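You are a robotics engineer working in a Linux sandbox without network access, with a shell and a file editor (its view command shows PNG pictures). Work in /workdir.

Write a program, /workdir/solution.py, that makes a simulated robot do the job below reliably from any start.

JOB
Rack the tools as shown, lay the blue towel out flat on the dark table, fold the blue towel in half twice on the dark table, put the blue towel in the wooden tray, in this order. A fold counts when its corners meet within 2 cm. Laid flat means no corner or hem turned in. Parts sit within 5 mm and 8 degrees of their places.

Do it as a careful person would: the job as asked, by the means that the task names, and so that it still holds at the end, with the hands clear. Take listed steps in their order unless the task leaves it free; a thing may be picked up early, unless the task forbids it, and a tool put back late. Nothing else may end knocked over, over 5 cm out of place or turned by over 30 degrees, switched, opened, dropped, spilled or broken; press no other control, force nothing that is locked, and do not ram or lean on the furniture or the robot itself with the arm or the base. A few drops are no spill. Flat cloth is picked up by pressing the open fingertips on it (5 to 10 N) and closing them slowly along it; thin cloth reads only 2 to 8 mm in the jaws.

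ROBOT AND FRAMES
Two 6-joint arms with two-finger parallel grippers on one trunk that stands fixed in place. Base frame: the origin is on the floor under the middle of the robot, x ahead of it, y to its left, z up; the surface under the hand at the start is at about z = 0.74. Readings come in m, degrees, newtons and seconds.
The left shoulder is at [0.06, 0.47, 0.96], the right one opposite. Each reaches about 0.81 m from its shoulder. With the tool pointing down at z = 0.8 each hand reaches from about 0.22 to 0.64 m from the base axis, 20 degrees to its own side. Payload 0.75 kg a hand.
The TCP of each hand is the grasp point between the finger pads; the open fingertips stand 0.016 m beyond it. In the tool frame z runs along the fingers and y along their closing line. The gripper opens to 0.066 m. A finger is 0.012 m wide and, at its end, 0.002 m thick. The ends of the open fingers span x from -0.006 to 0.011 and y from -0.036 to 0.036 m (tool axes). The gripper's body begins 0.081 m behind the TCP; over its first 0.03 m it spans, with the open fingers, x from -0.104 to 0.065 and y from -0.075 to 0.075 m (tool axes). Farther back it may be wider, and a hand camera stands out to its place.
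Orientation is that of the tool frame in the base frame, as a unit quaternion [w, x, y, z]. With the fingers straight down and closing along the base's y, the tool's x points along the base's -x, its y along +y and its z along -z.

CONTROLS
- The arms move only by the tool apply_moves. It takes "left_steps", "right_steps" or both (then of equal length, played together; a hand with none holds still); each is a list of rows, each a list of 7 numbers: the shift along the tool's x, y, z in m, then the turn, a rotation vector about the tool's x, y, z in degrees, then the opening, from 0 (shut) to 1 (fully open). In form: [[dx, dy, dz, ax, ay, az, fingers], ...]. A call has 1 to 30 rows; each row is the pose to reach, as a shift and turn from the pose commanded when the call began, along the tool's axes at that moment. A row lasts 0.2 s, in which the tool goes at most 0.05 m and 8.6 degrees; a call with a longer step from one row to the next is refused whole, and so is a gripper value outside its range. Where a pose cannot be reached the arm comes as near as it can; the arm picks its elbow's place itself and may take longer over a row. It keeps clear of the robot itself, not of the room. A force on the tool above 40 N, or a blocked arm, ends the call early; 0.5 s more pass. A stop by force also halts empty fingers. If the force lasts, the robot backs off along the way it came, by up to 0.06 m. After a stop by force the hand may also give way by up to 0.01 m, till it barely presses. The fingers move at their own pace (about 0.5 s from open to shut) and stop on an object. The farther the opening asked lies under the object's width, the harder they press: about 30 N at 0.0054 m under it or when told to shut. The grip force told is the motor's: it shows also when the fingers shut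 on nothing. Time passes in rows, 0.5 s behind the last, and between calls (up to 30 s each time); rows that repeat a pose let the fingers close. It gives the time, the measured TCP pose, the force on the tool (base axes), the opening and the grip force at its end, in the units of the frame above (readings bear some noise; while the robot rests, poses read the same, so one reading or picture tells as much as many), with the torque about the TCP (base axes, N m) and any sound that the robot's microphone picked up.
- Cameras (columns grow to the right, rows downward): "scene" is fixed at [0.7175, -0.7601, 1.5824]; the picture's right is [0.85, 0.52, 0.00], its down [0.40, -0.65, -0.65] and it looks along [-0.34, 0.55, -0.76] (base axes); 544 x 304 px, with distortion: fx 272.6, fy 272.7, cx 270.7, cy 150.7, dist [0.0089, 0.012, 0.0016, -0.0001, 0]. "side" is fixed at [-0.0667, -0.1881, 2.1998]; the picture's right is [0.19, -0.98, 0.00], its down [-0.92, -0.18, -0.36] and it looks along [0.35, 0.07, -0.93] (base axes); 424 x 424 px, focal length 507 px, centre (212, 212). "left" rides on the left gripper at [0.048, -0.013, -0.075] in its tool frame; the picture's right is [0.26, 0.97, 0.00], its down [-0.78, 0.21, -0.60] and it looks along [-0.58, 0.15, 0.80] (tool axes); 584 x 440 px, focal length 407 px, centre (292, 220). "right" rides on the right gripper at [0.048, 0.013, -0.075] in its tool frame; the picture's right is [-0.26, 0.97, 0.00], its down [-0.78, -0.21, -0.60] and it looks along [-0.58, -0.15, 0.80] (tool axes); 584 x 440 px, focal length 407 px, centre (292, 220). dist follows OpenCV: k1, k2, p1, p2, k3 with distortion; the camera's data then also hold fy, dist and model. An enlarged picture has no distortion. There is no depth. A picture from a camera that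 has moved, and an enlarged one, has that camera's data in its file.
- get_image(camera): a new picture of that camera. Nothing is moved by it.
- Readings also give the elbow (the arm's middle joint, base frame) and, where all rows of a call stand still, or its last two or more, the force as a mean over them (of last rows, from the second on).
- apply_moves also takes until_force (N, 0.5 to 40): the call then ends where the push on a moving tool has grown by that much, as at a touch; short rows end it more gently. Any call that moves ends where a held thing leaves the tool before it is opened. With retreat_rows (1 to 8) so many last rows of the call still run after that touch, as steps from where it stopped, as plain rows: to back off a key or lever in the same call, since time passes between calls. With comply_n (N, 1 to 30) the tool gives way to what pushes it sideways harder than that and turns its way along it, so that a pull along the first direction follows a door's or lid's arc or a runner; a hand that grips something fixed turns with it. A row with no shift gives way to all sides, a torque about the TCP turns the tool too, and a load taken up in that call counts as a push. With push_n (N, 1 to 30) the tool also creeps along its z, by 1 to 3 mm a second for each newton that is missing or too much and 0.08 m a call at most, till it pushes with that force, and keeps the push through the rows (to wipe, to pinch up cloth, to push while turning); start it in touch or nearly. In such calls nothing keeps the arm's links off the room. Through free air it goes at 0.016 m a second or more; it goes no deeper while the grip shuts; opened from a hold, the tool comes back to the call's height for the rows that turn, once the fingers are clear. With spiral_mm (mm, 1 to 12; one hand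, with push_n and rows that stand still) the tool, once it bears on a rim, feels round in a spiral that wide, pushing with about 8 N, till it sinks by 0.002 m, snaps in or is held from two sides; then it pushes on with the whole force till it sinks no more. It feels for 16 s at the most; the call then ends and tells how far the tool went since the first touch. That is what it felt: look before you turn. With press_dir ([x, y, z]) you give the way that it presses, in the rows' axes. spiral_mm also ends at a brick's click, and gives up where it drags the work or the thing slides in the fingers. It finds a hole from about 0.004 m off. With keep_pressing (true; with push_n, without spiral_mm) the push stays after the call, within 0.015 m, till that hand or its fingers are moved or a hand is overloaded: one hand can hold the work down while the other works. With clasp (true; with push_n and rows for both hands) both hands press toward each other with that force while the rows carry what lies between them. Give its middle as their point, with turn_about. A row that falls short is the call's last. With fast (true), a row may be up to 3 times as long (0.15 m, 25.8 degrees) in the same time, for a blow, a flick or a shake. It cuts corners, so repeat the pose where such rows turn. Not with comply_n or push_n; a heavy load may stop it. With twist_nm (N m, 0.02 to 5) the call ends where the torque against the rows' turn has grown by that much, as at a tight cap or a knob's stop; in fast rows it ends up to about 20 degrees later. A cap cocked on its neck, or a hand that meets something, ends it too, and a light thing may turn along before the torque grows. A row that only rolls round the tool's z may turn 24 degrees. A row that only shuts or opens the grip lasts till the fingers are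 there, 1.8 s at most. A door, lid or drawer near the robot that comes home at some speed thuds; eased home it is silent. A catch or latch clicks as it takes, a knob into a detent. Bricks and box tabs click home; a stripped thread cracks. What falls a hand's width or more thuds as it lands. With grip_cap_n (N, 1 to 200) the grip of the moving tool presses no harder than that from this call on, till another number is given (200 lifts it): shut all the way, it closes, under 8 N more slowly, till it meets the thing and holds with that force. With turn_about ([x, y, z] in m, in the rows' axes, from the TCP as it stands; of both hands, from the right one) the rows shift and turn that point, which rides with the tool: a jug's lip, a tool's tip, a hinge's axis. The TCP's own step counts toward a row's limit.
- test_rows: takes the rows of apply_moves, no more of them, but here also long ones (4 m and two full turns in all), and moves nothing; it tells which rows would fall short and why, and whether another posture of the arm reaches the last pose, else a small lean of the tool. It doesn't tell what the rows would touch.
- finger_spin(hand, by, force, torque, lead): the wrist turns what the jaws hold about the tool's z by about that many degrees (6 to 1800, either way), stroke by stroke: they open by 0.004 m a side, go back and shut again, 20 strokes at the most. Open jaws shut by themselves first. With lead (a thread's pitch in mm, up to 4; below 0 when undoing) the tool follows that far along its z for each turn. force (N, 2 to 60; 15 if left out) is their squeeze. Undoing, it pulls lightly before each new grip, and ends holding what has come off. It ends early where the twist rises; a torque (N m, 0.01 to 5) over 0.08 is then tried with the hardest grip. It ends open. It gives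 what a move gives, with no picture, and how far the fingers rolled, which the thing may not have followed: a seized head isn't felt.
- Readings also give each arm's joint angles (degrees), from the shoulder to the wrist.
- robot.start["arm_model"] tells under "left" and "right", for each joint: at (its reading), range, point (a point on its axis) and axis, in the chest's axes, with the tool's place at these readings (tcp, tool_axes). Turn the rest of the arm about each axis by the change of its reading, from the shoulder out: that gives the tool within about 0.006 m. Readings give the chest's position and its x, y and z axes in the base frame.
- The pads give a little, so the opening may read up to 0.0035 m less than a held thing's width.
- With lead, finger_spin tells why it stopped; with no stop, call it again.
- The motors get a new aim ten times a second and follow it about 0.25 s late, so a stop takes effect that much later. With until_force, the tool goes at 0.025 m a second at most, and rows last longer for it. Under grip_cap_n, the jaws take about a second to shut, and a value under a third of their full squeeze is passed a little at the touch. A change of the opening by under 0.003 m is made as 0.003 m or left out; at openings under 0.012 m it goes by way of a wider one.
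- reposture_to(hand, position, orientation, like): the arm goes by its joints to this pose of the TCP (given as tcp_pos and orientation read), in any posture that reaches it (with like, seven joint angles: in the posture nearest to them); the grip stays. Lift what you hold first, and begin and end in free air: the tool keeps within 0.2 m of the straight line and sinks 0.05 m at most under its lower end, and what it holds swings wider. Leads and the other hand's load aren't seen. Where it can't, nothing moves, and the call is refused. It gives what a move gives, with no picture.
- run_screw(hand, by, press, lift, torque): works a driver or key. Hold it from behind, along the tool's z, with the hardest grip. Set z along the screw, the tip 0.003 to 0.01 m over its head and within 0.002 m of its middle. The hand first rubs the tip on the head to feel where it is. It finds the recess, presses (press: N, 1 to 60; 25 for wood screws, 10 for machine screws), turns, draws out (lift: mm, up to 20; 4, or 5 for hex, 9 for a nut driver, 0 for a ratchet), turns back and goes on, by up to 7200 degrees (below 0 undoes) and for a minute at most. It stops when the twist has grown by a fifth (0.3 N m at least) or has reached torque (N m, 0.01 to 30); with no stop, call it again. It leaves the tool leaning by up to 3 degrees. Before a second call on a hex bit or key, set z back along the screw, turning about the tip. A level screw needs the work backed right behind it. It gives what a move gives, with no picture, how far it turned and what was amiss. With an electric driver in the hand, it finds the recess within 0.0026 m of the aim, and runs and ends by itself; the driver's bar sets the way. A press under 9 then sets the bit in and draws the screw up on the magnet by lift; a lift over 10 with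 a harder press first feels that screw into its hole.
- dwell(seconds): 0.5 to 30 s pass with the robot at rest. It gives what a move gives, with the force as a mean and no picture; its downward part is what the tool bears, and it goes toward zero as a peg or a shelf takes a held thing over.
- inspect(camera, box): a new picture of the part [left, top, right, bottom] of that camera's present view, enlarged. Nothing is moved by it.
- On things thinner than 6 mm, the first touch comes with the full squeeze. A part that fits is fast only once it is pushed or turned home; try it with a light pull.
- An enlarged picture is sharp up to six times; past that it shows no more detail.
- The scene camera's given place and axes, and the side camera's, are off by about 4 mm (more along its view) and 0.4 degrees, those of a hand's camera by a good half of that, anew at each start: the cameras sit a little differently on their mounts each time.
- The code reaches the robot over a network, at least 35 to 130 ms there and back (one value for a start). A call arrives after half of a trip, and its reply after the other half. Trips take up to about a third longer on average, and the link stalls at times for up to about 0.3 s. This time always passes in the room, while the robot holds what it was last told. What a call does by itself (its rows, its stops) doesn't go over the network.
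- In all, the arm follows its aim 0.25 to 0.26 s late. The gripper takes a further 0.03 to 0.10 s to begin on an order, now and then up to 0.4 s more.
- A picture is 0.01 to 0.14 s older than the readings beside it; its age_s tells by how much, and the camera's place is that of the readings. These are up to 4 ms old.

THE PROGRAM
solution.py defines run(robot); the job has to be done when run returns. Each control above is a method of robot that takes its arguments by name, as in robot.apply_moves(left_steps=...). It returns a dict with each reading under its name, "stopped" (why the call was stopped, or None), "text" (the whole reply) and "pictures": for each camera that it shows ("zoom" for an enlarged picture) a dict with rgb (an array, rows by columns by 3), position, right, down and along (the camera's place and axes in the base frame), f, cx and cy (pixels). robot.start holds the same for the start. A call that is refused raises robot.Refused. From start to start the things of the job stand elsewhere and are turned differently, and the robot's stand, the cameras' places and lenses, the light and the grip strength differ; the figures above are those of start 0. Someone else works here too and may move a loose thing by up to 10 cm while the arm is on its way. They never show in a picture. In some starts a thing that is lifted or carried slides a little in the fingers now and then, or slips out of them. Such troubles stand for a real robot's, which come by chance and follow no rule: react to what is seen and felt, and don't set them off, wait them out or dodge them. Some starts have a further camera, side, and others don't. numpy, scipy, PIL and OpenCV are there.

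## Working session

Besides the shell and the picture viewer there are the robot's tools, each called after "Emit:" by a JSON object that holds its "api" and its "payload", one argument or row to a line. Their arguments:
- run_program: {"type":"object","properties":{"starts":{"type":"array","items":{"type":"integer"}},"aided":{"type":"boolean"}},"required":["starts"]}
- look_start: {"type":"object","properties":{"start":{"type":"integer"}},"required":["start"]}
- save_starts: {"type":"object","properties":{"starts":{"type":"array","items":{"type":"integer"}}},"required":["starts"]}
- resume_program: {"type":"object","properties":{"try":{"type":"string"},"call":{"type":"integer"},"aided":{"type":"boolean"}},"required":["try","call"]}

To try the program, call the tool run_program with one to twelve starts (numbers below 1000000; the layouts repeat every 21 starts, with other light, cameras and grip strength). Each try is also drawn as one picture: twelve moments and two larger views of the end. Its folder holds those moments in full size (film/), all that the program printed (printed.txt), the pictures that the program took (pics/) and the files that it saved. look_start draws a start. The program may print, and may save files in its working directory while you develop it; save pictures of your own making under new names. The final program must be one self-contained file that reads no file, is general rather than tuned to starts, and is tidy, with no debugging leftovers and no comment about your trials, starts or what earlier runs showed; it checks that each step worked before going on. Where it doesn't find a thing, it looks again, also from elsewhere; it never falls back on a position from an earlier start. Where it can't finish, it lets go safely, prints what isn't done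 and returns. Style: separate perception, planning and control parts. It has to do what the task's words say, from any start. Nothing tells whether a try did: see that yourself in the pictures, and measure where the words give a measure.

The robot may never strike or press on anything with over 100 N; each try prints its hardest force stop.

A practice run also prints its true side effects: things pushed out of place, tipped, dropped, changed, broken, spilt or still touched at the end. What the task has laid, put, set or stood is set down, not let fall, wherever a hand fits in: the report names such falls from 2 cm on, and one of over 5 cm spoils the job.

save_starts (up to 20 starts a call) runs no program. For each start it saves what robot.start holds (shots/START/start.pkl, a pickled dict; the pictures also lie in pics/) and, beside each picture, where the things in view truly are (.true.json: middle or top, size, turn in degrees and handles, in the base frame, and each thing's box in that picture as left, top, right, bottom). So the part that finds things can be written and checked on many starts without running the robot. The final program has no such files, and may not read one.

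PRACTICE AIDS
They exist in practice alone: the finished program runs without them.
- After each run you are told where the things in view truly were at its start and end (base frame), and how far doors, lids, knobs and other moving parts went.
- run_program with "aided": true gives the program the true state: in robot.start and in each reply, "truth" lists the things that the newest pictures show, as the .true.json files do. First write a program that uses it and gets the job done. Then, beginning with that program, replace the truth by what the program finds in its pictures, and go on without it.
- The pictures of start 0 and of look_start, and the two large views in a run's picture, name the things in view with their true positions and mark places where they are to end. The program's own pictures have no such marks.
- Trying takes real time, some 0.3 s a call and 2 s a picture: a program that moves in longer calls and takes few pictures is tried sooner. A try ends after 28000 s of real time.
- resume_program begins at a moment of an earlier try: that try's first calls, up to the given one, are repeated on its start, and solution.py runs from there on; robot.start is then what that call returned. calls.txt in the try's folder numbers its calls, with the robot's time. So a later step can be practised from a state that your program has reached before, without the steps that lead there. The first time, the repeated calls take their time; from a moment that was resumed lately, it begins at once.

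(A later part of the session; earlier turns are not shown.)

```bash
cd /workdir; cat src/r_towel.py
```

```text
# ======================================================================================
# Control: the towel
# ======================================================================================

TOWEL_SEARCH = np.array([(0.62, -0.35), (0.42, -0.10), (0.40, -0.45), (0.62, 0.0), (0.42, 0.25), (0.65, -0.60)])
TOWEL_STEPS = ("lay the towel flat", "fold it in half", "fold it in half again", "put it in the tray")
STAGE_HEIGHTS = CLOTH_Z + np.array([0.0, 0.0, 0.001, 0.003, 0.009])  # of the towel's outline after so many of the steps


class TowelWork:
    """Spreads, folds and puts away the towel."""

    def __init__(self, body, things):
        self.body, self.arms, self.planners, self.room = body, body.arms, body.planners, body.room
        self.things = things
        self.place = TOWEL_SEARCH[0]  # where it is thought to be
        self.spot = TOWEL_SEARCH[1]  # where it is to lie flat
        self.made = self.done = 0  # how many of its steps were made, and how many were seen to hold
        self.inner = {}
        self.misses = []
        self.packet_shifts = cycle((-0.005, 0.003, -0.013, 0.011, -0.001, -0.009, 0.007))

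    def holds(self, hand):
        return self.arms[hand].grip == 0 and self.arms[hand].width > 0.001

    def park(self, *hands):
        goals = {}
        for hand in hands:
            model, place = self.body.models[hand], np.array([0.36, SIDE[hand] * 0.34, 1.06])
            goals[hand] = model.inverse(Pose(place, attitude(model.heading(place), 10.0)))
        self.body.travel({hand: goal for hand, goal in goals.items() if np.abs(goal - self.arms[hand].command).max() > 1.0})

    def view_from_above(self, hand, place, distance, avoid=(), pitch=10.0):
        goal = self.planners[hand].viewpoint(at_height(place, TABLE_Z), distance, pitch, avoid=avoid)
        if goal is None:
            return None
        self.body.travel({hand: goal}, hold=2, grips={hand: MAX_OPENING})
        return self.body.look(hand)

    def view_of_place(self, target, views):
        """A view from above by the nearer hand, but rather by one that has taken few of these views."""
        hand = min(HANDS, key=lambda h: length(target - self.body.models[h].shoulder[:2]) + 0.1 * sum(v.model.hand == h for v in views))
        if length(self.arms[OTHER[hand]].pose.p[:2] - target) < 0.25:
            self.park(OTHER[hand])
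        return self.view_from_above(hand, target, 0.40, [view.pose.p for view in views])

    def views_round(self, place):
        """Views of the table either side of this place, by both hands at once; else one view by the nearer hand."""
        goals = {}
        for hand in HANDS:
            spot = at_height(place + [-0.02, 0.11 * SIDE[hand]], TABLE_Z)
            if length((spot - self.body.models[hand].shoulder)[:2]) < 0.68:
                goal = self.planners[hand].viewpoint(spot, 0.45, 14.0, -20.0 * SIDE[hand], other=goals.get(OTHER[hand], False))
                goals.update({} if goal is None else {hand: goal})
        if len(goals) < 2:
            return list(filter(None, [self.view_of_place(place, [])]))
        self.body.travel(goals, hold=2, grips=dict.fromkeys(goals, MAX_OPENING))
        return [self.body.look(hand) for hand in goals]

    def note_place(self, views):
        towel = TowelMap(views)
        if towel.found:
            self.place = towel.centre

    def first_views(self, place):
        """The folded towel is measured best in one plumb view."""
        if self.made < 3:
            return self.views_round(place)
        self.park("left")
        view = self.view_from_above("right", place, 0.42, pitch=0.0)
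        return [view] if view else self.views_round(place)

    def map_towel(self):
        """Look at the towel from above till its whole outline is seen; if it is not at its last place, search the table."""
        z = STAGE_HEIGHTS[self.made]
        for place in [self.place, *TOWEL_SEARCH]:
            towel = TowelMap(self.first_views(place), z)
            if towel.found:
                break
        else:
            raise Trouble("the towel is not found")
        while len(towel.views) < 5:
            unseen = towel.unseen_rim()
            if len(unseen) < 10 and (len(towel.views) >= 2 or self.made >= 3):
                break
            target = towel.centre if len(unseen) < 10 else (towel.centre + unseen[np.argmax(length(unseen - towel.centre))]) / 2
            view = self.view_of_place(target, towel.views)
            better = view and TowelMap(towel.views + [view], z)
            if not (better and better.found):
                break
            towel = better
        self.place = towel.centre
        note('MAP', len(towel.views), 'share %.3f misfit %.4f un %.2f' % (towel.share(), towel.misfit(towel.rectangle().size), towel.unevenness()), towel.rectangle().size, [round(c.flaw, 1) for c in towel.corners()], corners_now(self, False))  #DEV
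        return towel

    def work_fingers(self, hands, openings, force, inward, **how):
        """Take the pressing fingers through these openings while the hands go so far toward their inner fingers."""
        first = self.arms[next(iter(hands))].grip
        t = (openings - first) / (openings[-1] - first + 1e-9)
        quiver = np.outer(np.arange(len(t)) % 2, np.eye(6)[5]) * 0.6 * (inward == 0)
        rows = {hand: resampled(self.arms[hand].model.straight(self.arms[hand].command, self.aim_inward(hand, inward)), t) + quiver for hand in hands}
        self.body.play(rows, dict.fromkeys(hands, openings), **self.body.pushing(hands, force), **how)

    def inward(self, hand):
        return self.inner[hand] * unit(self.arms[hand].aim.R[:2, 1])

    def aim_inward(self, hand, distance):
        return Pose(self.arms[hand].aim.p + at_height(distance * self.inward(hand), 0.0), self.arms[hand].aim.R)

    def touch_down(self, targets, force, **how):
        """From just above the targets, press the fingertips on the cloth."""
        for height in (0.012, 0.002):
            self.body.steer({hand: raised(t, height) for hand, t in targets.items()})
        self.body.press(targets, force, 4, **how)

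    def close_on_cloth(self, targets, force, anchored):
        """From just above the targets: press the open fingertips on the cloth and close them slowly along it."""
        self.touch_down(targets, force)
        for hand in targets: show(self.body, hand, 'pressed %s' % (self.arms[hand].pose.p - targets[hand].p))  #DEV
        self.work_fingers(targets, np.append(np.linspace(PINCH_OPENING, 0.0, 9)[1:], [0.0] * 3), force, anchored * PINCH_OPENING / 2, grip_cap_n=CLOTH_SQUEEZE)
        self.tighten(targets)
        note('pinched', *['%s %.1f/%.0f' % (h, self.arms[h].width * 1e3, self.arms[h].squeeze) for h in targets])  #DEV

    def tighten(self, hands):
        """Shut again the fingers that have stopped on the cloth with too little squeeze."""
        for cap in (0.8 * CLOTH_SQUEEZE, CLOTH_SQUEEZE):
            weak = [hand for hand in hands if self.holds(hand) and self.arms[hand].squeeze < 0.5 * CLOTH_SQUEEZE]
            if weak:
                self.body.set_grips(dict.fromkeys(weak, 0.0), grip_cap_n=cap)

    def hover(self, pinches, opening=PINCH_OPENING):
        """Bring the open hands over their pinches; returns the tool poses on the cloth."""
        if pinches is None:
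            note('no pinch plan')  #DEV
            raise Slip
        targets = {hand: self.body.models[hand].forward(pinch.posture) for hand, pinch in pinches.items()}
        self.inner.update({hand: pinch.inner for hand, pinch in pinches.items()})
        close = len(targets) == 2 and length(targets["left"].p - targets["right"].p) < 0.2
        for back, aside, height in [(0.02, 0.08, 0.09)] * bool(close) + [(0.0, 0.0, 0.06)]:
            self.body.travel({hand: self.body.models[hand].inverse(Pose(t.p + [-back, aside * SIDE[hand], height], t.R)) for hand, t in targets.items()},
                             hold=1, grips=dict.fromkeys(pinches, opening), gap=0.02)
        return targets

    def pinch(self, targets, anchored=False, firmness=1.0):
        """Pinch the cloth below the hands; a hand that gets none of it tries again, with more weight on one finger."""
        self.body.settle({hand: raised(t, 0.028) for hand, t in targets.items()})
        for force, lean in ((8.0, 0.0), (10.0, 1.0), (10.0, -1.0)):
            self.close_on_cloth({hand: Pose(t.p, t.R @ turn(0, lean)) for hand, t in targets.items()}, firmness * force, anchored)
            for hand in targets: self.body.look(hand)  #DEV
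            targets = {hand: t for hand, t in targets.items() if not self.holds(hand)}
            if not targets:
                return
            self.open_on_cloth(targets, anchored * PINCH_OPENING / 2)
            self.body.lift(targets, 0.04)
        self.misses += [t.p[:2] for t in targets.values()]
        raise Slip

    def plan(self, places, **how):
        busy = any(self.holds(hand) or self.arms[hand].fingertip[2] < TABLE_Z + 0.03 for hand in HANDS if hand not in places)
        return plan_pinches(self.planners, places, other=None if busy else False, **how)

    def pinch_tip(self, hand, tip, later_turn=0.0):
        self.pinch(self.hover(self.plan({hand: (tip.place + TIP_DEPTH * tip.inward, tip.inward, 0.0, later_turn)})))

    def lower(self, hands, height, shift=np.zeros(2), floor=CLOTH_Z):
        """Bring the fingertips down to this height over the floor."""
        self.body.settle({hand: tool_at(at_height(self.arms[hand].fingertip[:2] + shift, floor + height), self.arms[hand].pose.R) for hand in hands})

    def open_on_cloth(self, hands, outward):
        """Opened while they press and go so far outward, the fingers pull their pleat smooth again."""
        self.work_fingers(hands, np.append(np.linspace(0.012, PINCH_OPENING, 7), PINCH_OPENING), 5.0, -outward, grip_cap_n=NO_CAP)

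    def let_go(self, hands):
        """Open the fingers and draw them up."""
        self.body.set_grips(dict.fromkeys(hands, 0.025), grip_cap_n=NO_CAP)
        self.body.lift(hands, 0.09)

    def yaws(self, turned=0.0):
        return {hand: yaw_of(arm.aim.R) + turned for hand, arm in self.arms.items()}

    def carry(self, yaws, apart, stations, speed=0.15, hold=0, upright=False):
        """Lead the hands, so far apart from right to left, through these places of their middle and heights without a stop."""
        paths = {hand: self.arms[hand].command[None] for hand in yaws}
        for middle, height in stations:
            starts = {hand: path[-1] for hand, path in paths.items()}
            places = {hand: at_height(np.add(middle, SIDE[hand] * apart / 2), CLOTH_Z + height) for hand in yaws}
            leg = carrying_paths(self.planners, starts, plan_holds(self.planners, places, yaws, starts, upright))
            paths = {hand: np.concatenate([path, leg[hand][1:]]) for hand, path in paths.items()}
        self.body.follow(paths, speed, hold)
        if not all(self.holds(hand) for hand in yaws):
            note('LOST')  #DEV
            raise Slip

    def holding(self):
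        return [hand for hand in HANDS if self.holds(hand)]

    def grips(self):
        """The middle between the fingertips that hold the cloth, and the way from the right one to the left."""
        tips = np.array([self.arms[hand].fingertip[:2] for hand in self.holding()])
        return tips.mean(0), tips[0] - tips[-1]

    def hoist(self, drop, longest=0.0, turned=None, upright=False):
        """Lift the cloth till it hangs free, and draw it taut between the hands, to this span at the most."""
        yaws, (middle, apart) = {hand: self.yaws()[hand] for hand in self.holding()}, self.grips()
        for height, speed in ((0.05, 0.1), (drop + 0.09, 0.18)):
            self.carry(yaws, apart, [(middle, height)], speed, upright=upright)
        span, gain = length(apart), np.inf
        while span < longest - 0.008 and gain > 0.016:
            self.carry(yaws, unit(apart) * min(span + 0.03, longest), [(middle, drop + 0.09)], hold=1)
            gain = length(self.grips()[1]) - span
            span += gain
            note('stretch', span, gain, longest)  #DEV
        turned = wrap(90.0 - bearing(apart)) if turned is None else turned
        return Hang({hand: yaw + turned for hand, yaw in yaws.items()}, span * direction(bearing(apart) + turned), drop, upright)

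    def bring(self, hang, *stations, speed=0.12, hold=0, upright=False):
        self.carry(hang.yaws, hang.apart, stations, speed, hold, upright or hang.upright)

    def sway(self, hang, middle):
        """Swing the cloth to and fro, so that what lies on top of it falls down."""
        self.bring(hang, (middle, hang.drop + 0.09), speed=0.15)
        swing = 0.035 * np.append(np.tile([1.0, 0.0, -1.0, 0.0], 3), [0.0] * 3)
        aims = {hand: self.arms[hand].aim for hand in hang.yaws}
        self.body.play({hand: self.body.models[hand].inverse(Pose(aim.p + np.outer(swing, [1.0, 0.0, 0.0]), aim.R)) for hand, aim in aims.items()})

    def lay_forward(self, hang, end, back=0.0):
        """Let the cloth down before the table, so much farther back, and draw it over the edge till the hands are at the end."""
        start, height = np.array([BEFORE_TABLE - back, end[1]]), min(hang.drop - 0.05, end[0] - BEFORE_TABLE - 0.11)
        self.bring(hang, (start + 2.0 * back * AHEAD, hang.drop + 0.08), speed=0.15, hold=3)
        note('hung', corners_now(self))  #DEV
        if back:
            self.bring(hang, (start, hang.drop + 0.03), hold=1)
        self.bring(hang, (start, height), (end - (height + 0.025) * AHEAD, height))
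        self.bring(hang, (end - 0.02 * AHEAD, 0.025), speed=0.10, upright=True)
        self.lower(hang.yaws, 0.007, 0.02 * AHEAD)
        note('down', corners_now(self), [(self.arms[h].fingertip[:2] * 1e3).round() for h in hang.yaws])  #DEV
        self.let_go(hang.yaws)

    def pin(self, corners, onward):
        """Press the fingertips on the cloth inside these far corners, from where the hands can go on by that shift."""
        places = {hand: (corner - [0.02, 0.035 * SIDE[hand]], LEFTWARD, 0.0, 0.0, 45.0, False, onward) for hand, corner in corners.items()}
        targets = self.hover(self.plan(places), 0.02)
        self.body.settle({hand: raised(t, 0.028) for hand, t in targets.items()})
        self.touch_down(targets, 6.0, keep_pressing=True)

    def drag(self, corners):
        """Slide the pinned far corners to where they belong, and lift the hands."""
        aside = np.clip(self.spot[1] - (corners["left"][1] + corners["right"][1]) / 2, -0.03, 0.03)
        shifts = {hand: (np.clip(self.spot[0] + TOWEL_SHORT / 2 - corners[hand][0], 0.02, 0.14), aside + 0.004 * SIDE[hand]) for hand in HANDS}
        self.body.shift({hand: shifted(arm.aim, shifts[hand]) for hand, arm in self.arms.items()}, 0.05, 1, push_n=6.0)
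        note('pulled', shifts, corners_now(self))  #DEV
        self.body.lift(HANDS, 0.09)

    def pull_in(self, towel):
        """Drag the towel that hangs over the table's edge onto the table."""
< truncated lines 256-284 >
...f set_down(self):
        """Put on the table whatever the hands still hold, and open them."""
        idle = [hand for hand in HANDS if not self.holds(hand)]
        for hand in idle:
            if self.arms[hand].grip == 0 or self.arms[hand].fingertip[2] < TABLE_Z + 0.03:
                self.let_go([hand])
        for hand in sorted(HANDS, key=lambda hand: -self.arms[hand].fingertip[0]):
            arm = self.arms[hand]
            if self.holding() == [hand] and (arm.fingertip[2] > TABLE_Z + 0.08 or arm.fingertip[0] < TABLE_FRONT + 0.03):
                self.park(OTHER[hand])
                with suppress(Slip, Trouble):
                    for height in (max(arm.fingertip[2] - CLOTH_Z, 0.40), 0.04):
                        self.carry({hand: self.yaws()[hand]}, np.zeros(2), [(self.spot + [0.03, 0.05 * SIDE[hand]], height)])
            if arm.grip == 0:
                self.let_go([hand])

    def pick_heap(self, towel):
        """Pinch an outer tip of the heap with the right hand, a true corner if one shows."""
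        rim = towel.outline[::6]
        share, inward, _ = towel.around(rim)
        places = rim + TIP_DEPTH * inward
        cost = 12.0 * share + sum(2.0 * (length(places - miss) < 0.04) for miss in self.misses)
        cost -= sum(1.5 * (length(rim - corner.place) < 0.008) for corner in towel.corners() if corner.flaw < 1.0)
        found = self.plan({"right": (places, inward, cost)})
        if found is None:
            raise Trouble("the towel is out of reach")
        self.park("left")
        self.pinch(self.hover(found))

    def hang_and_draw(self, tip, way):
        """Let the towel hang from the right hand, then draw it over the table's edge so that its lowest tip trails."""
        arm, none = self.arms["right"], np.zeros(2)
        shoulder, here = arm.model.shoulder[:2], arm.fingertip[:2]
        entry = tip - way * (tip[0] - BEFORE_TABLE) / way[0]
        self.carry({"right": self.yaws()["right"]}, none, [(shoulder + unit(here - shoulder) * min(length(here - shoulder), 0.58), 0.458)], 0.2)
        for station in ((entry, 0.448), (entry, 0.298), (tip + 0.06 * way, 0.298), (tip + 0.38 * way, 0.033)):
            self.carry({"right": bearing(way) + 90.0 * np.sign(self.inner["right"])}, none, [station], 0.18)
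        self.lower(["right"], 0.006, 0.015 * way)

    def trailing_corner(self, target, way):
        """The far end of the towel that the right hand has drawn out, as the left hand's camera shows it."""
        views = []
        for _ in range(3):
            views.append(self.view_from_above("left", target, 0.30, [v.pose.p for v in views]))
            if views[-1] is None:
                break
            towel = TowelMap(views)
            if not towel.found:
                target = target + 0.08 * way
                continue
            target = towel.outline[np.argmax(length(towel.outline - self.arms["right"].fingertip[:2]))]
            tip = towel.tip_near(target, 0.02)
            if tip is not None:
                return towel.corner(tip)
        raise Slip

    def hold_two_points(self, towel):
        """Draw the towel out by tip after tip till it trails by its diagonal, and take the far end with the left hand."""
        tip, way = plan_lane(self.planners, self.room)
        self.pick_heap(towel)
        for least in (0.36, 0.35, 0.30, 0.28):
            self.hang_and_draw(tip, way)
            corner = self.trailing_corner(tip + 0.03 * way, way)
            reach = length(corner.place - self.arms["right"].fingertip[:2])
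            note('tip', corner, reach, corners(self.body.robot))  #DEV
            if reach > least:
                self.pinch_tip("left", corner, wrap(-90.0 - bearing(way)))
                return
            self.let_go(["right"])
            self.park("left")
            self.pinch_tip("right", corner)
        raise Slip

    def lay_doubled(self, towel):
        """Lay the towel from the ends of a diagonal, so that its other corners lie open."""
        self.hold_two_points(towel)
        hang = self.hoist(0.21, TOWEL_DIAGONAL - 2 * TIP_DEPTH - PINCH_OPENING + 0.015)
        self.sway(hang, self.spot - 0.06 * AHEAD)
        self.lay_forward(hang, self.spot + 0.10 * AHEAD, 0.01)

    def lay_by_hem(self, towel):
        """Take the best open long edge by its ends, and lay the towel down from it.

        Returns False if no such edge is within reach.
        """
        hems = [hem for hem in towel.hems_from_corners() + towel.hems_on_outline() if hem.length > 0.25]
        note('hems', [(h.length, [(e.place, e.flaw) for e in h.ends]) for h in hems])  #DEV
        for hem in sorted(hems, key=lambda h: sum(0.02 * max(end.flaw, 1.0) + 0.01 * end.place[0] for end in h.ends) - min(h.length, TOWEL_LONG - 0.015)):
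            ends = dict(zip(HANDS, sorted(hem.ends, key=lambda end: -end.place[1])))
            apart = ends["left"].place - ends["right"].place
            turned = wrap(90.0 - bearing(apart))
            found = self.plan({hand: (*grip_at(end), 0.0, turned, 15.0 if end.flaw < ROUGH else 60.0) for hand, end in ends.items()}, anchored=True)
            if found is None:
                continue
            self.pinch(self.hover(found), anchored=True)
            drop = np.hypot(TOWEL_SHORT - HEM_INSET - PINCH_OPENING / 2, max(TOWEL_LONG - hem.length - 0.03, 0.0))
            hang = self.hoist(drop, length(self.grips()[1]) + max(TOWEL_LONG - length(apart), 0.0))
            self.lay_backward(hang)
            return True
        return False

    def spread(self, towel):
        """Work the towel till it lies flat, and return its map."""
        best, stalls, pulls, allowed = 0.0, 0, 0, 1.0
        for _ in range(30):
            if towel.unevenness() < allowed:
                return towel
            share = towel.share()
            allowed += 0.05 * (share > 0.94)
            pulls = pulls + 1 if share > 0.32 and towel.outline[:, 0].min() < TABLE_FRONT + 0.003 and not pulls else 0
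            with suppress(Slip, Trouble):
                if pulls:
                    self.pull_in(towel)
                else:
                    best, stalls = max(best, share), 0 if share > min(best + 0.03, 0.92) else stalls + 1
                    if not (share > 0.27 and stalls < 2 and self.lay_by_hem(towel)):
                        best, stalls = 0.0, 0
                        self.lay_doubled(towel)
            self.set_down()
            self.place = self.spot
            towel = self.map_towel()
        raise Trouble("the towel does not come to lie flat")

    def fold_sheet(self, towel):
        """Lift the flat towel by the ends of its middle stripe, and lay it with its halves on each other."""
        box = towel.rectangle()
        along, way = box.axes[0] * np.sign(box.axes[0][1]), box.axes[1]
        places = {hand: towel.middle_line(box.centre + SIDE[hand] * (box.size[0] / 2 - 0.025) * along, way) for hand in HANDS}
        targets = self.hover(self.plan({hand: (place, way) for hand, place in places.items()}, slack=0.0))
        bias = towel.middle_from_stripe(way) - TOP_SHORTER[0] * np.sign(way[0])
        for hand, target in targets.items():
            step = way_to_stripe([self.body.look(hand)], (target.p + target.R @ FINGERTIP)[:2], way)
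            note('stripe', hand, step, bias)  #DEV
            if step is not None:
                targets[hand] = Pose(target.p + at_height((step + bias) * way, 0.0), target.R)
        self.pinch(targets)
        fold = np.array([FIRST_FOLD_X, self.spot[1]])
        self.made, self.place = 2, fold - TOWEL_SHORT / 4 * AHEAD
        self.lay_forward(self.hoist((TOWEL_SHORT - PINCH_OPENING) / 2), fold - PINCH_OPENING / 2 * AHEAD)

    def take_ridge(self, hand, surface):
        """Close the fingers on the ridge that stands over this pose, lower at each try, till they have both its layers."""
        self.body.steer({hand: raised(surface, 0.02)})
        for height in RIDGE_GRIPS:
            self.body.steer({hand: raised(surface, height)})
            miss(self.body, hand, raised(surface, height));self.body.look(hand)  #DEV
            self.body.set_grips({hand: 0.0}, 6, grip_cap_n=CLOTH_SQUEEZE)
            self.tighten([hand])
            self.body.look(hand);note('ridge', *['%s %.1f/%.0f' % (h, a.width * 1e3, a.squeeze) for h, a in self.arms.items()], corners(self.body.robot), spread_of(self.body.robot))  #DEV
            if self.arms[hand].width > RIDGE_READING and len(self.holding()) == 2:
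                return
            self.body.set_grips({hand: PINCH_OPENING}, 3)
        raise Slip

    def fold_strip(self, towel):
        """Lift the strip by both ends of its middle line, and lay it with its halves on each other.

        Only a pinch at the closed side gets both layers. It raises a ridge across the strip, which the other hand then takes.
        """
        box = towel.rectangle()
        way, outward = box.axes[0], box.axes[1] * np.sign(box.axes[1][0])
        inside = [towel.middle_line(box.centre + side * (box.size[1] / 2 - 0.03) * outward, way) for side in (1.0, -1.0)]
        closed, opened = towel.edge_from(inside[0], outward), towel.edge_from(inside[1], -outward)
        far, draw, found = plan_ridge(self.planners, closed - FOLD_INSET * outward, opened + OPEN_INSET * outward)
        targets, near = self.hover(found), OTHER[far]
        note('edge', far, closed, opened, draw, [round(np.degrees(np.arccos(-t.R[2, 2]))) for t in targets.values()], [round(yaw_of(t.R)) for t in targets.values()])  #DEV
        targets = {hand: shifted(target, TOP_SHORTER[1] * SIDE[far] * across(outward), 0.002) for hand, target in targets.items()}
        self.body.settle({hand: raised(target, 0.028) for hand, target in targets.items()})
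        self.touch_down({near: targets[near]}, 6.0)
        surface = Pose(at_height(targets[near].p, self.arms[near].pose.p[2]), targets[near].R)
        note('surface', (surface.p - targets[near].p)[2])  #DEV
        self.body.lift([near], 0.02)
        self.body.settle({near: shifted(targets[near], -draw - 0.012 * outward, 0.028)})
        self.pinch({far: shifted(targets[far], -draw)}, firmness=1.2)
        self.body.steer({far: raised(targets[far], RIDGE_LIFT)}, 0.04)
        self.take_ridge(near, surface)
        fold = plan_packet(self.planners, self.room)
        self.made, self.place = 3, fold - TOWEL_LONG / 4 * AHEAD
        self.lay_forward(self.hoist((TOWEL_LONG - PINCH_OPENING) / 2, upright=True), fold - PINCH_OPENING / 2 * AHEAD)

    def take_packet(self, towel):
        """Take the middle of the second fold with all its layers. Returns the way out through it.

        The outer finger turns the fold up and goes down behind it, so that the jaws close on both faces of the packet.
        """
        box, arm = towel.rectangle(), self.arms["right"]
        outward = box.axes[0] * np.sign(box.axes[0][0])
        edge = towel.edge_from(towel.middle_line(box.centre + (box.size[0] / 2 - 0.03) * outward, across(outward)), outward)
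        edge = edge + next(self.packet_shifts) * across(outward)
        self.park("left")
        start = self.hover(plan_packet_grip(self.planners["right"], edge, outward), MAX_OPENING)["right"]
        step = way_to_edge(self.body.look("right"), edge, outward, STAGE_HEIGHTS[3]) or 0.0
        note('packet edge', edge, step, round(np.degrees(np.arccos(-start.R[2, 2]))))  #DEV
        edge, start = edge + step * outward, shifted(start, step * outward)
        self.body.settle({"right": raised(start, 0.028)})
        self.touch_down({"right": start}, 4.0)
        floor = CLOTH_Z + arm.pose.p[2] - start.p[2]
        miss(self.body, 'right', start)  #DEV

        def sweep(stations):
            for station in stations:
                self.body.sweep("right", packet_pose(start.R, edge, outward, floor, *station), station[2])
                self.body.look("right")  #DEV

        sweep(TURN_UP[1:])
        self.body.set_grips({"right": 0.0}, 3, grip_cap_n=PACKET_SQUEEZE)
        self.tighten(["right"])
        self.body.look("right");note('scooped', arm.width, arm.squeeze, corners(self.body.robot), spread_of(self.body.robot))  #DEV
        if not PACKET_READING[0] < arm.width < PACKET_READING[1]:
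            sweep(WIPE_DOWN)
            raise Slip
        return outward

    def find_tray(self):
        """The inside of the tray, from a new look at it."""
        if not self.things.sight_again("tray"):
            raise Trouble("the tray is not found")
        pose = self.things.poses["tray"]
        note('tray', told(self.body, 'tray', pose))  #DEV
        return Rectangle(pose.p[:2], pose.R[:2, :2].T, TRAY_INSIDE)

    def into_tray(self, towel):
        """Take the folded towel by its fold and draw it over the rim into the tray."""
        tray = self.find_tray()
        outward, way = self.take_packet(towel), -tray.axes[0] * np.sign(tray.axes[0][1])
        self.made, self.place = 4, tray.centre
        hang = self.hoist(TOWEL_LONG / 2 - 0.01, turned=wrap(bearing(way) - bearing(outward)), upright=True)
        stations = [(tray.centre + along * way, height) for along, height in TRAY_PATH]
        self.bring(hang, stations[0], speed=0.15, hold=4)
        note('tray', self.arms['right'].width, corners_now(self), spread_of(self.body.robot))  #DEV
        self.bring(hang, *stations[1:], speed=0.10)
        self.lower(["right"], 0.008, 0.008 * way, TABLE_Z + 0.008)
        note('tray', corners_now(self), spread_of(self.body.robot))  #DEV
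        self.let_go(["right"])

    def confirmed(self, towel, leeway):
        """How many of the steps the map shows to hold, of those that were made."""
        if self.made == 4 and towel.is_folded(2, leeway + 0.002) and towel.lies_in(self.find_tray()):
            return 4
        if self.made >= 3 and towel.is_folded(2, leeway) and abs(towel.rectangle().axes[0] @ AHEAD) > 0.8:
            return 3
        return 2 if self.made >= 2 and towel.is_folded(1, leeway) else 0

    def fold_and_store(self):
        """Do the steps in their order. If a map shows that one has gone wrong, the towel is spread anew."""
        self.spot, leeway = plan_spot(self.planners, self.room), 0.0
        for _ in range(40):
            towel = self.map_towel()
            self.done = self.confirmed(towel, leeway)
            note('STAGE', self.made, self.done, towel.rectangle().size, 'misfit %.4f' % towel.misfit(FOLDED_SIZES[1 + (self.made > 2)]), spread_of(self.body.robot))  #DEV
            if self.done == len(TOWEL_STEPS):
                return
            if self.done == 0:
                leeway, self.made = leeway + 0.0007 * (self.made > 1), 0
                towel, self.done = self.spread(towel), 1
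                note('FLAT')  #DEV
            self.made = self.done
            with suppress(Slip, Trouble):
                (self.fold_sheet, self.fold_strip, self.into_tray)[self.done - 1](towel)
            self.set_down()
        raise Trouble("the folds do not come out true")
```

```bash
cd /workdir; sed -n 254,287p src/r_towel.py; cat src/e_towel_sight.py
```

```text
    def pull_in(self, towel):
        """Drag the towel that hangs over the table's edge onto the table."""
        corners = {hand: towel.outer_corner([1.0, SIDE[hand]]) for hand in HANDS}
        self.pin(corners, (self.spot[0] + TOWEL_SHORT / 2 - min(corner[0] for corner in corners.values())) * AHEAD)
        self.drag(corners)

    def lay_backward(self, hang):
        """Draw the cloth down toward the robot till the held hem hangs over the table's edge, and drag it back by its far corners.

        One hand at a time changes over, so that the towel cannot slide off.
        """
        start, free = plan_run(self.planners, self.room, self.spot[1]), hang.drop + 0.018
        end = TABLE_FRONT - (0.015 if start > 0.515 else 0.035)
        self.bring(hang, ((start, self.spot[1]), free + 0.03), speed=0.15, hold=4)
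        note('hung', start, corners_now(self))  #DEV
        run = ((start - 0.03, free + 0.008), (start - 0.11, free - 0.028), (start - 0.16, free - 0.065), (end + 0.02, 0.035), (end, 0.02))
        self.bring(hang, *[((x, self.spot[1]), height) for x, height in run])
        note('edge', corners_now(self), [(self.arms[h].fingertip * 1e3).round() for h in hang.yaws])  #DEV
        corners = {}
        for hand in HANDS:
            self.let_go([hand])
            view = self.view_from_above(hand, np.array([end + free - 0.03, self.spot[1] + SIDE[hand] * 0.15]), 0.30)
            towel = view and TowelMap([view])
            if not (towel and towel.found and towel.outline[:, 0].max() > TABLE_FRONT + 0.12):
                raise Slip
            corners[hand] = towel.outer_corner([1.0, SIDE[hand]])
            note('far', hand, corners[hand], corners_now(self, False))  #DEV
            self.pin({hand: corners[hand]}, (self.spot[0] + TOWEL_SHORT / 2 - end - free) * AHEAD)
        self.drag(corners)

    def set_down(self):
        """Put on the table whatever the hands still hold, and open them."""
        idle = [hand for hand in HANDS if not self.holds(hand)]
        for hand in idle:
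# ======================================================================================
# Perception: the towel
# ======================================================================================

TOWEL_LONG, TOWEL_SHORT = 0.365, 0.265
TOWEL_DIAGONAL = float(np.hypot(TOWEL_LONG, TOWEL_SHORT))
FLAT_SIZE = np.array([0.379, 0.279])  # of the flat towel's outline in a map
FOLDED_SIZES = {1: np.array([0.379, 0.143]), 2: np.array([0.191, 0.143])}  # likewise, after so many true folds
FOLDED_SPARE = {1: np.array([0.012, 0.010]), 2: np.array([0.010, 0.008])}  # by how much these may be exceeded
CLOTH_Z = TABLE_Z + 0.002
ROUGH = 2.0  # the flaw of a hem's end that is no true corner


def disc(radius):
    return cv2.getStructuringElement(cv2.MORPH_ELLIPSE, (2 * int(round(radius)) + 1,) * 2)


def largest_part(mask):
    labels, count = ndimage.label(mask)
    return labels == 1 + np.argmax(np.bincount(labels.ravel())[1:]) if count else mask > 0


def warmth(view):
    """Logarithm of red over blue at each pixel."""
    rgb = cv2.GaussianBlur(view.rgb.astype(np.float32), (0, 0), 0.6) + 8.0
    return np.log(rgb[..., 0] / rgb[..., 2])


def blue_part(view):
    rgb = cv2.GaussianBlur(view.rgb.astype(np.float32), (0, 0), 1.0)
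    blue = (warmth(view) < -0.1) & (rgb[..., 2] > rgb[..., 1]) & (rgb[..., 2] > 35)
    return cv2.morphologyEx(blue.astype(np.uint8), cv2.MORPH_OPEN, disc(1))


def cloth_part(view, distance):
    """Pixels of the towel where it lies about so far off against the table, and how white each pixel is (0 to 1)."""
    per_metre = view.K[0, 0] / distance
    blue, warm = blue_part(view), warmth(view)
    body = cv2.morphologyEx(blue, cv2.MORPH_CLOSE, disc(0.008 * per_metre))
    near = cv2.dilate(body, disc(0.010 * per_metre))
    stripes = (cv2.erode(body - blue, disc(1)) & view.clear) > 0
    ground = ((cv2.dilate(near, disc(0.015 * per_metre)) - near) & view.clear) > 0
    if stripes.sum() < 20 or ground.sum() < 20:
        return body, np.zeros_like(warm)
    white = np.median(warm[stripes])
    pale = warm < (white + np.median(warm[ground])) / 2
    darkest = cv2.erode(cv2.GaussianBlur(warm, (0, 0), 1.0), disc(0.009 * per_metre))
    return (cv2.morphologyEx(body | (near & pale), cv2.MORPH_OPEN, disc(1)),
            np.clip((warm - darkest) / np.maximum(white - darkest, 0.08), 0.0, 1.0))


def way_to_stripe(views, place, way):
    """How far along the way from this place the nearest white stripe lies; None if none shows."""
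    steps = np.arange(-0.05, 0.05, 0.0005)
    spots = at_height(place + steps[:, None, None] * way + np.linspace(-0.008, 0.012, 6)[:, None] * across(way), CLOTH_Z)
    view = max(views, key=lambda v: v.sees(spots).mean())
    profile = view.sample(warmth(view), view.project(spots)[0]).mean(1)
    ridge = ndimage.gaussian_filter1d(profile, 5.0) - ndimage.gaussian_filter1d(profile, 25.0)
    best = np.argmax(ridge * (np.abs(steps) < 0.021))
    return steps[best] if view.sees(spots[max(best - 20, 0):best + 20]).mean() > 0.9 and abs(steps[best]) < 0.02 else None


def way_to_edge(view, place, way, z):
    """How far along the way from this place the cloth ends; None if the view does not show that."""
    steps = np.arange(-0.02, 0.02, 0.0005)
    spots = at_height(place + steps[:, None, None] * way + np.linspace(-0.03, 0.03, 13)[:, None] * across(way), z)
    cloth = view.sample(cloth_part(view, length(view.pose.p - spots[0, 0]))[0].astype(np.float32), view.project(spots)[0])
    shown = view.sees(spots).all(0) & (cloth[0] > 0.5) & (cloth[-1] < 0.5)
    return steps[0] + 0.0005 * np.median(cloth[:, shown].sum(0)) if shown.sum() >= 3 else None


Tip = namedtuple("Tip", "place inward angle")
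Corner = namedtuple("Corner", "place inward long_edge flaw")
Hem = namedtuple("Hem", "ends length")
Rectangle = namedtuple("Rectangle", "centre axes size")


class TowelMap:
    """The towel's outline on the table, from one or more views."""

    def __init__(self, views, z=CLOTH_Z, chart=Chart((0.20, -0.90), (1.0, 0.55), 0.0015)):
        self.views, self.chart = views, chart
        votes, weights = np.zeros((2,) + chart.shape, np.float32)
        self.whiteness, best = np.zeros((2,) + chart.shape, np.float32)
        places = chart.places()
        for view in views:
            height = view.pose.p[2] - z
            weight = view.coverage(chart, z, 0.5) * (height ** 2 / (height ** 2 + length(places - view.pose.p[:2]) ** 2)) ** 4
            cloth, whiteness = cloth_part(view, 1.15 * height)
            votes += weight * view.flatten(cloth * 255, chart, z) / 255.0
            self.whiteness[weight > best] = view.flatten(whiteness, chart, z)[weight > best]
            best = np.maximum(best, weight)
            weights += weight
        self.seen = weights > 0
        self.mask = ndimage.binary_fill_holes(largest_part(votes > 0.55 * weights))
        self.area = self.mask.sum() * chart.step ** 2
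        self.found = self.area > 0.001
        if self.found:
            contour = max(cv2.findContours(self.mask.astype(np.uint8), cv2.RETR_EXTERNAL, cv2.CHAIN_APPROX_NONE)[0], key=len)
            self.outline = chart.place(contour[:, 0, ::-1])
            self.centre = places[self.mask].mean(0)

    def unseen_rim(self):
        """Places next to the outline that no view shows."""
        rim = cv2.dilate(self.mask.astype(np.uint8), disc(5)) > 0
        return self.chart.place(np.argwhere(rim & ~self.seen))

    def around(self, places, radius=0.03):
        """Within the radius of each place: the share of cloth, the way toward it and the share that is seen."""
        offsets = (np.argwhere(disc(8)) - 8) * radius / 8
        spots = np.asarray(places)[..., None, :] + offsets
        cloth = self.chart.sample(self.mask, spots)
        return cloth.mean(-1), unit(cloth @ offsets), self.chart.sample(self.seen, spots).mean(-1)

    def tips(self):
        """The pointed places of the outline that are in full view, sharpest first."""
        share, inward, seen = self.around(self.outline)
        share = ndimage.gaussian_filter1d(share, 1.5, mode="wrap")
        peaks = (share == ndimage.minimum_filter1d(share, int(0.04 / self.chart.step), mode="wrap")) & (share < 0.42) & (seen > 0.8)
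        return sorted((Tip(self.outline[i], inward[i], 360.0 * share[i]) for i in np.flatnonzero(peaks)), key=lambda c: c.angle)

    def tip_near(self, place, reach):
        return min((c for c in self.tips() if length(c.place - place) < reach), key=lambda c: length(c.place - place), default=None)

    def stripes_near(self, place):
        """The direction of the stripes on the cloth round this place."""
        chart = Chart.around(place, 0.045, 0.001)
        inside = cv2.erode((self.chart.sample(self.mask, chart.places()) > 0.9).astype(np.uint8), disc(3))
        total = 0j
        for view in self.views:
            shade = cv2.GaussianBlur(view.flatten(warmth(view), chart, CLOTH_Z), (0, 0), 1.0)
            slope = np.gradient(shade, axis=0) + 1j * np.gradient(shade, axis=1)
            total += (slope ** 2)[(inside & cv2.erode(view.coverage(chart).astype(np.uint8), disc(3))) > 0].sum()
        return across(direction(np.degrees(np.angle(total)) / 2))

    def corner(self, tip):
        """The tip as a corner of the towel. Its flaw is under 1 if it looks like a true one that lies flat."""
        first = np.argmin(length(self.outline - tip.place))
        middles, edges, crooked = [], [], []
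        for step in (1, -1):
            run = self.outline[(first + step * np.arange(45)) % len(self.outline)]
            run = run[np.abs(length(run - tip.place) - 0.029) < 0.021]
            if len(run) < 5:
                return Corner(tip.place, tip.inward, across(tip.inward), np.inf)
            middles.append(run.mean(0))
            edge = np.linalg.svd(run - middles[-1])[2][0]
            edges.append(edge * np.sign(edge @ (middles[-1] - tip.place)))
            crooked.append(np.std(run @ across(edge)))
        normals = across(np.array(edges))
        meeting = np.linalg.lstsq(normals, (normals * middles).sum(1), rcond=None)[0]
        stripes = self.stripes_near(tip.place + 0.035 * tip.inward)
        skew = np.abs(normals @ stripes)
        flaws = (abs(edges[0] @ edges[1]) / 0.3, skew.min() / 0.25, length(meeting - tip.place) / 0.008, max(crooked) / 0.0018)
        return Corner(meeting if flaws[2] < 1 else tip.place, unit(edges[0] + edges[1]), edges[np.argmin(skew)], max(flaws))

    def corners(self):
        return [self.corner(tip) for tip in self.tips()]

    def stripes_follow(self, start, end):
        """The share of this line on which the stripes run along it."""
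        chart = Chart(np.minimum(start, end) - 0.04, np.maximum(start, end) + 0.04, 0.002)
        shade = ndimage.gaussian_filter(self.chart.sample(self.whiteness, chart.places()), 1.0)
        slope = (np.gradient(shade, axis=0) + 1j * np.gradient(shade, axis=1)) / complex(*across(unit(end - start)))
        grain = ndimage.gaussian_filter(slope ** 2 * ndimage.binary_erosion(self.chart.sample(self.mask, chart.places()) > 0.5, disc(2)), 5.0)
        return np.mean(chart.sample(np.cos(np.angle(grain)) * (grain != 0), np.linspace(start, end, 20)) > 0.7)

    def rough_end(self, tip, way, inward):
        """A corner that stands for this crumpled tip, where a long edge ends that runs this way with the cloth inward of it."""
        along, depth = np.array([way, inward]) @ (self.outline - tip).T
        beside = depth[(np.abs(along + 0.022) < 0.006) & (np.abs(depth) < 0.05)]
        return Corner(tip + inward * (beside.min() - 0.004 if len(beside) else 0.0), unit(inward - way), -way, ROUGH)

    def hems_from_corners(self):
        """Long edges that lie uppermost all the way from a true corner to another tip."""
        hems = []
        for corner, end in permutations(self.corners(), 2):
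            way, span = unit(end.place - corner.place), length(end.place - corner.place)
            if corner.flaw <= min(1.6, end.flaw) and 0.27 < span < TOWEL_LONG + 0.03 and corner.long_edge @ way > 0.9:
                inward = across(way) * np.sign(across(way) @ corner.inward)
                if self.stripes_follow(corner.place + 0.035 * (inward + way), end.place + 0.025 * inward - 0.08 * way) > 0.6:
                    true = end.flaw < 1.3 and end.long_edge @ way < -0.9 and end.inward @ inward > 0
                    hems.append(Hem([corner, end if true else self.rough_end(end.place, way, inward)], span))
        return hems

    def hems_on_outline(self):
        """The stretches of the outline where a long edge lies open: a stripe runs along it at a set depth."""
        rim = ndimage.gaussian_filter1d(self.outline, 2.0, axis=0, mode="wrap")
        along = unit(np.roll(rim, -5, 0) - np.roll(rim, 5, 0))
        inward = across(along) * np.sign(self.chart.sample(self.mask, rim + 0.006 * across(along)).mean() - 0.5)
        depths = np.arange(0.001, 0.028, 0.001)
        white = self.chart.sample(self.whiteness, rim[:, None] + depths[:, None] * inward[:, None]) > 0.5
        deepest = (white * depths).max(1)
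        corners = [c for c in self.corners() if c.flaw < 1.3]
        hems = []
        for low, high in ((0.0015, 0.008), (0.0095, 0.018)):
            good = ndimage.median_filter((deepest > low) & (deepest < high), 25, mode="wrap")
            order = np.roll(np.arange(len(rim)), -np.argmin(good))
            for (part,) in ndimage.find_objects(ndimage.label(good[order])[0]):
                run = order[part]
                if len(run) < 60:
                    continue
                ends = []
                for piece in (run[:24], run[:-25:-1]):
                    edge = unit(rim[piece[-1]] - rim[piece[6]])
                    rough = Corner(rim[piece[0]], unit(edge + unit(inward[piece[6:]].mean(0))), edge, ROUGH)
                    ends.append(next((c for c in corners if length(c.place - rough.place) < 0.035 and c.long_edge @ edge > 0.9), rough))
                line = np.concatenate([[ends[0].place], rim[run[20:-20:10]], [ends[1].place]])
                hems.append(Hem(ends, length(np.diff(line, axis=0)).sum()))
        return hems

    def gaps(self, places):
        """How far these places are from the outline."""
        return length(np.asarray(places)[..., None, :] - self.outline).min(-1)

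    def misfit(self, size):
        """How far the outline is from being a rectangle of this size, the longer side first."""
        box = self.rectangle()
        return max(np.abs(box.size - size).max(), self.gaps(box.centre + (square_rim(21) * box.size) @ box.axes).max())

    def share(self):
        """How much of the flat towel's area shows."""
        return self.area / FLAT_SIZE.prod()

    def unevenness(self):
        """Under 1 if the whole towel shows, with straight edges and four square corners."""
        return max((1.0 - self.share()) / 0.045, self.misfit(FLAT_SIZE) / 0.0155)

    def is_folded(self, times, leeway):
        """Whether the outline is that of the towel folded so many times with its corners on each other."""
        excess = self.rectangle().size - FOLDED_SIZES[times]
        return (excess < FOLDED_SPARE[times] + leeway).all() and self.misfit(FOLDED_SIZES[times]) < 0.018 + leeway

    def lies_in(self, box):
        return (np.abs((self.outline - box.centre) @ box.axes.T) < box.size / 2 + 0.004).all()

    def outer_corner(self, way):
        return self.outline[np.argmax(self.outline @ way)]

    def middle_line(self, place, way):
        """The middle of the cloth on the line through this place."""
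        steps = np.arange(-0.25, 0.25, 0.001)
        line = place + steps[:, None] * way
        cloth = self.chart.sample(self.mask, line[:, None] + np.linspace(-0.015, 0.015, 7)[:, None] * across(way)).mean(1)
        return cloth @ line / cloth.sum()

    def edge_from(self, place, way):
        """Where the cloth ends on the way from this place."""
        steps = np.arange(0.0005, 0.1, 0.001)
        return place + way * 0.001 * self.chart.sample(self.mask, place + steps[:, None] * way).sum()

    def middle_from_stripe(self, way):
        """How far along the way the towel's middle line lies from the stripe next to it."""
        found = [way_to_stripe(self.views, self.middle_line(self.centre + side * across(way), way), way) for side in np.linspace(-0.1, 0.1, 7)]
        return np.clip(-np.median([step for step in found if step is not None] or 0.0), -0.004, 0.004)

    def rectangle(self):
        """The smallest rectangle round the outline; its first axis is the longer one."""
        centre, size, angle = cv2.minAreaRect(self.outline.astype(np.float32))
        if size[0] < size[1]:
            size, angle = size[::-1], angle + 90.0
        return Rectangle(np.array(centre), turn(2, angle)[:2, :2].T, np.array(size))
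```

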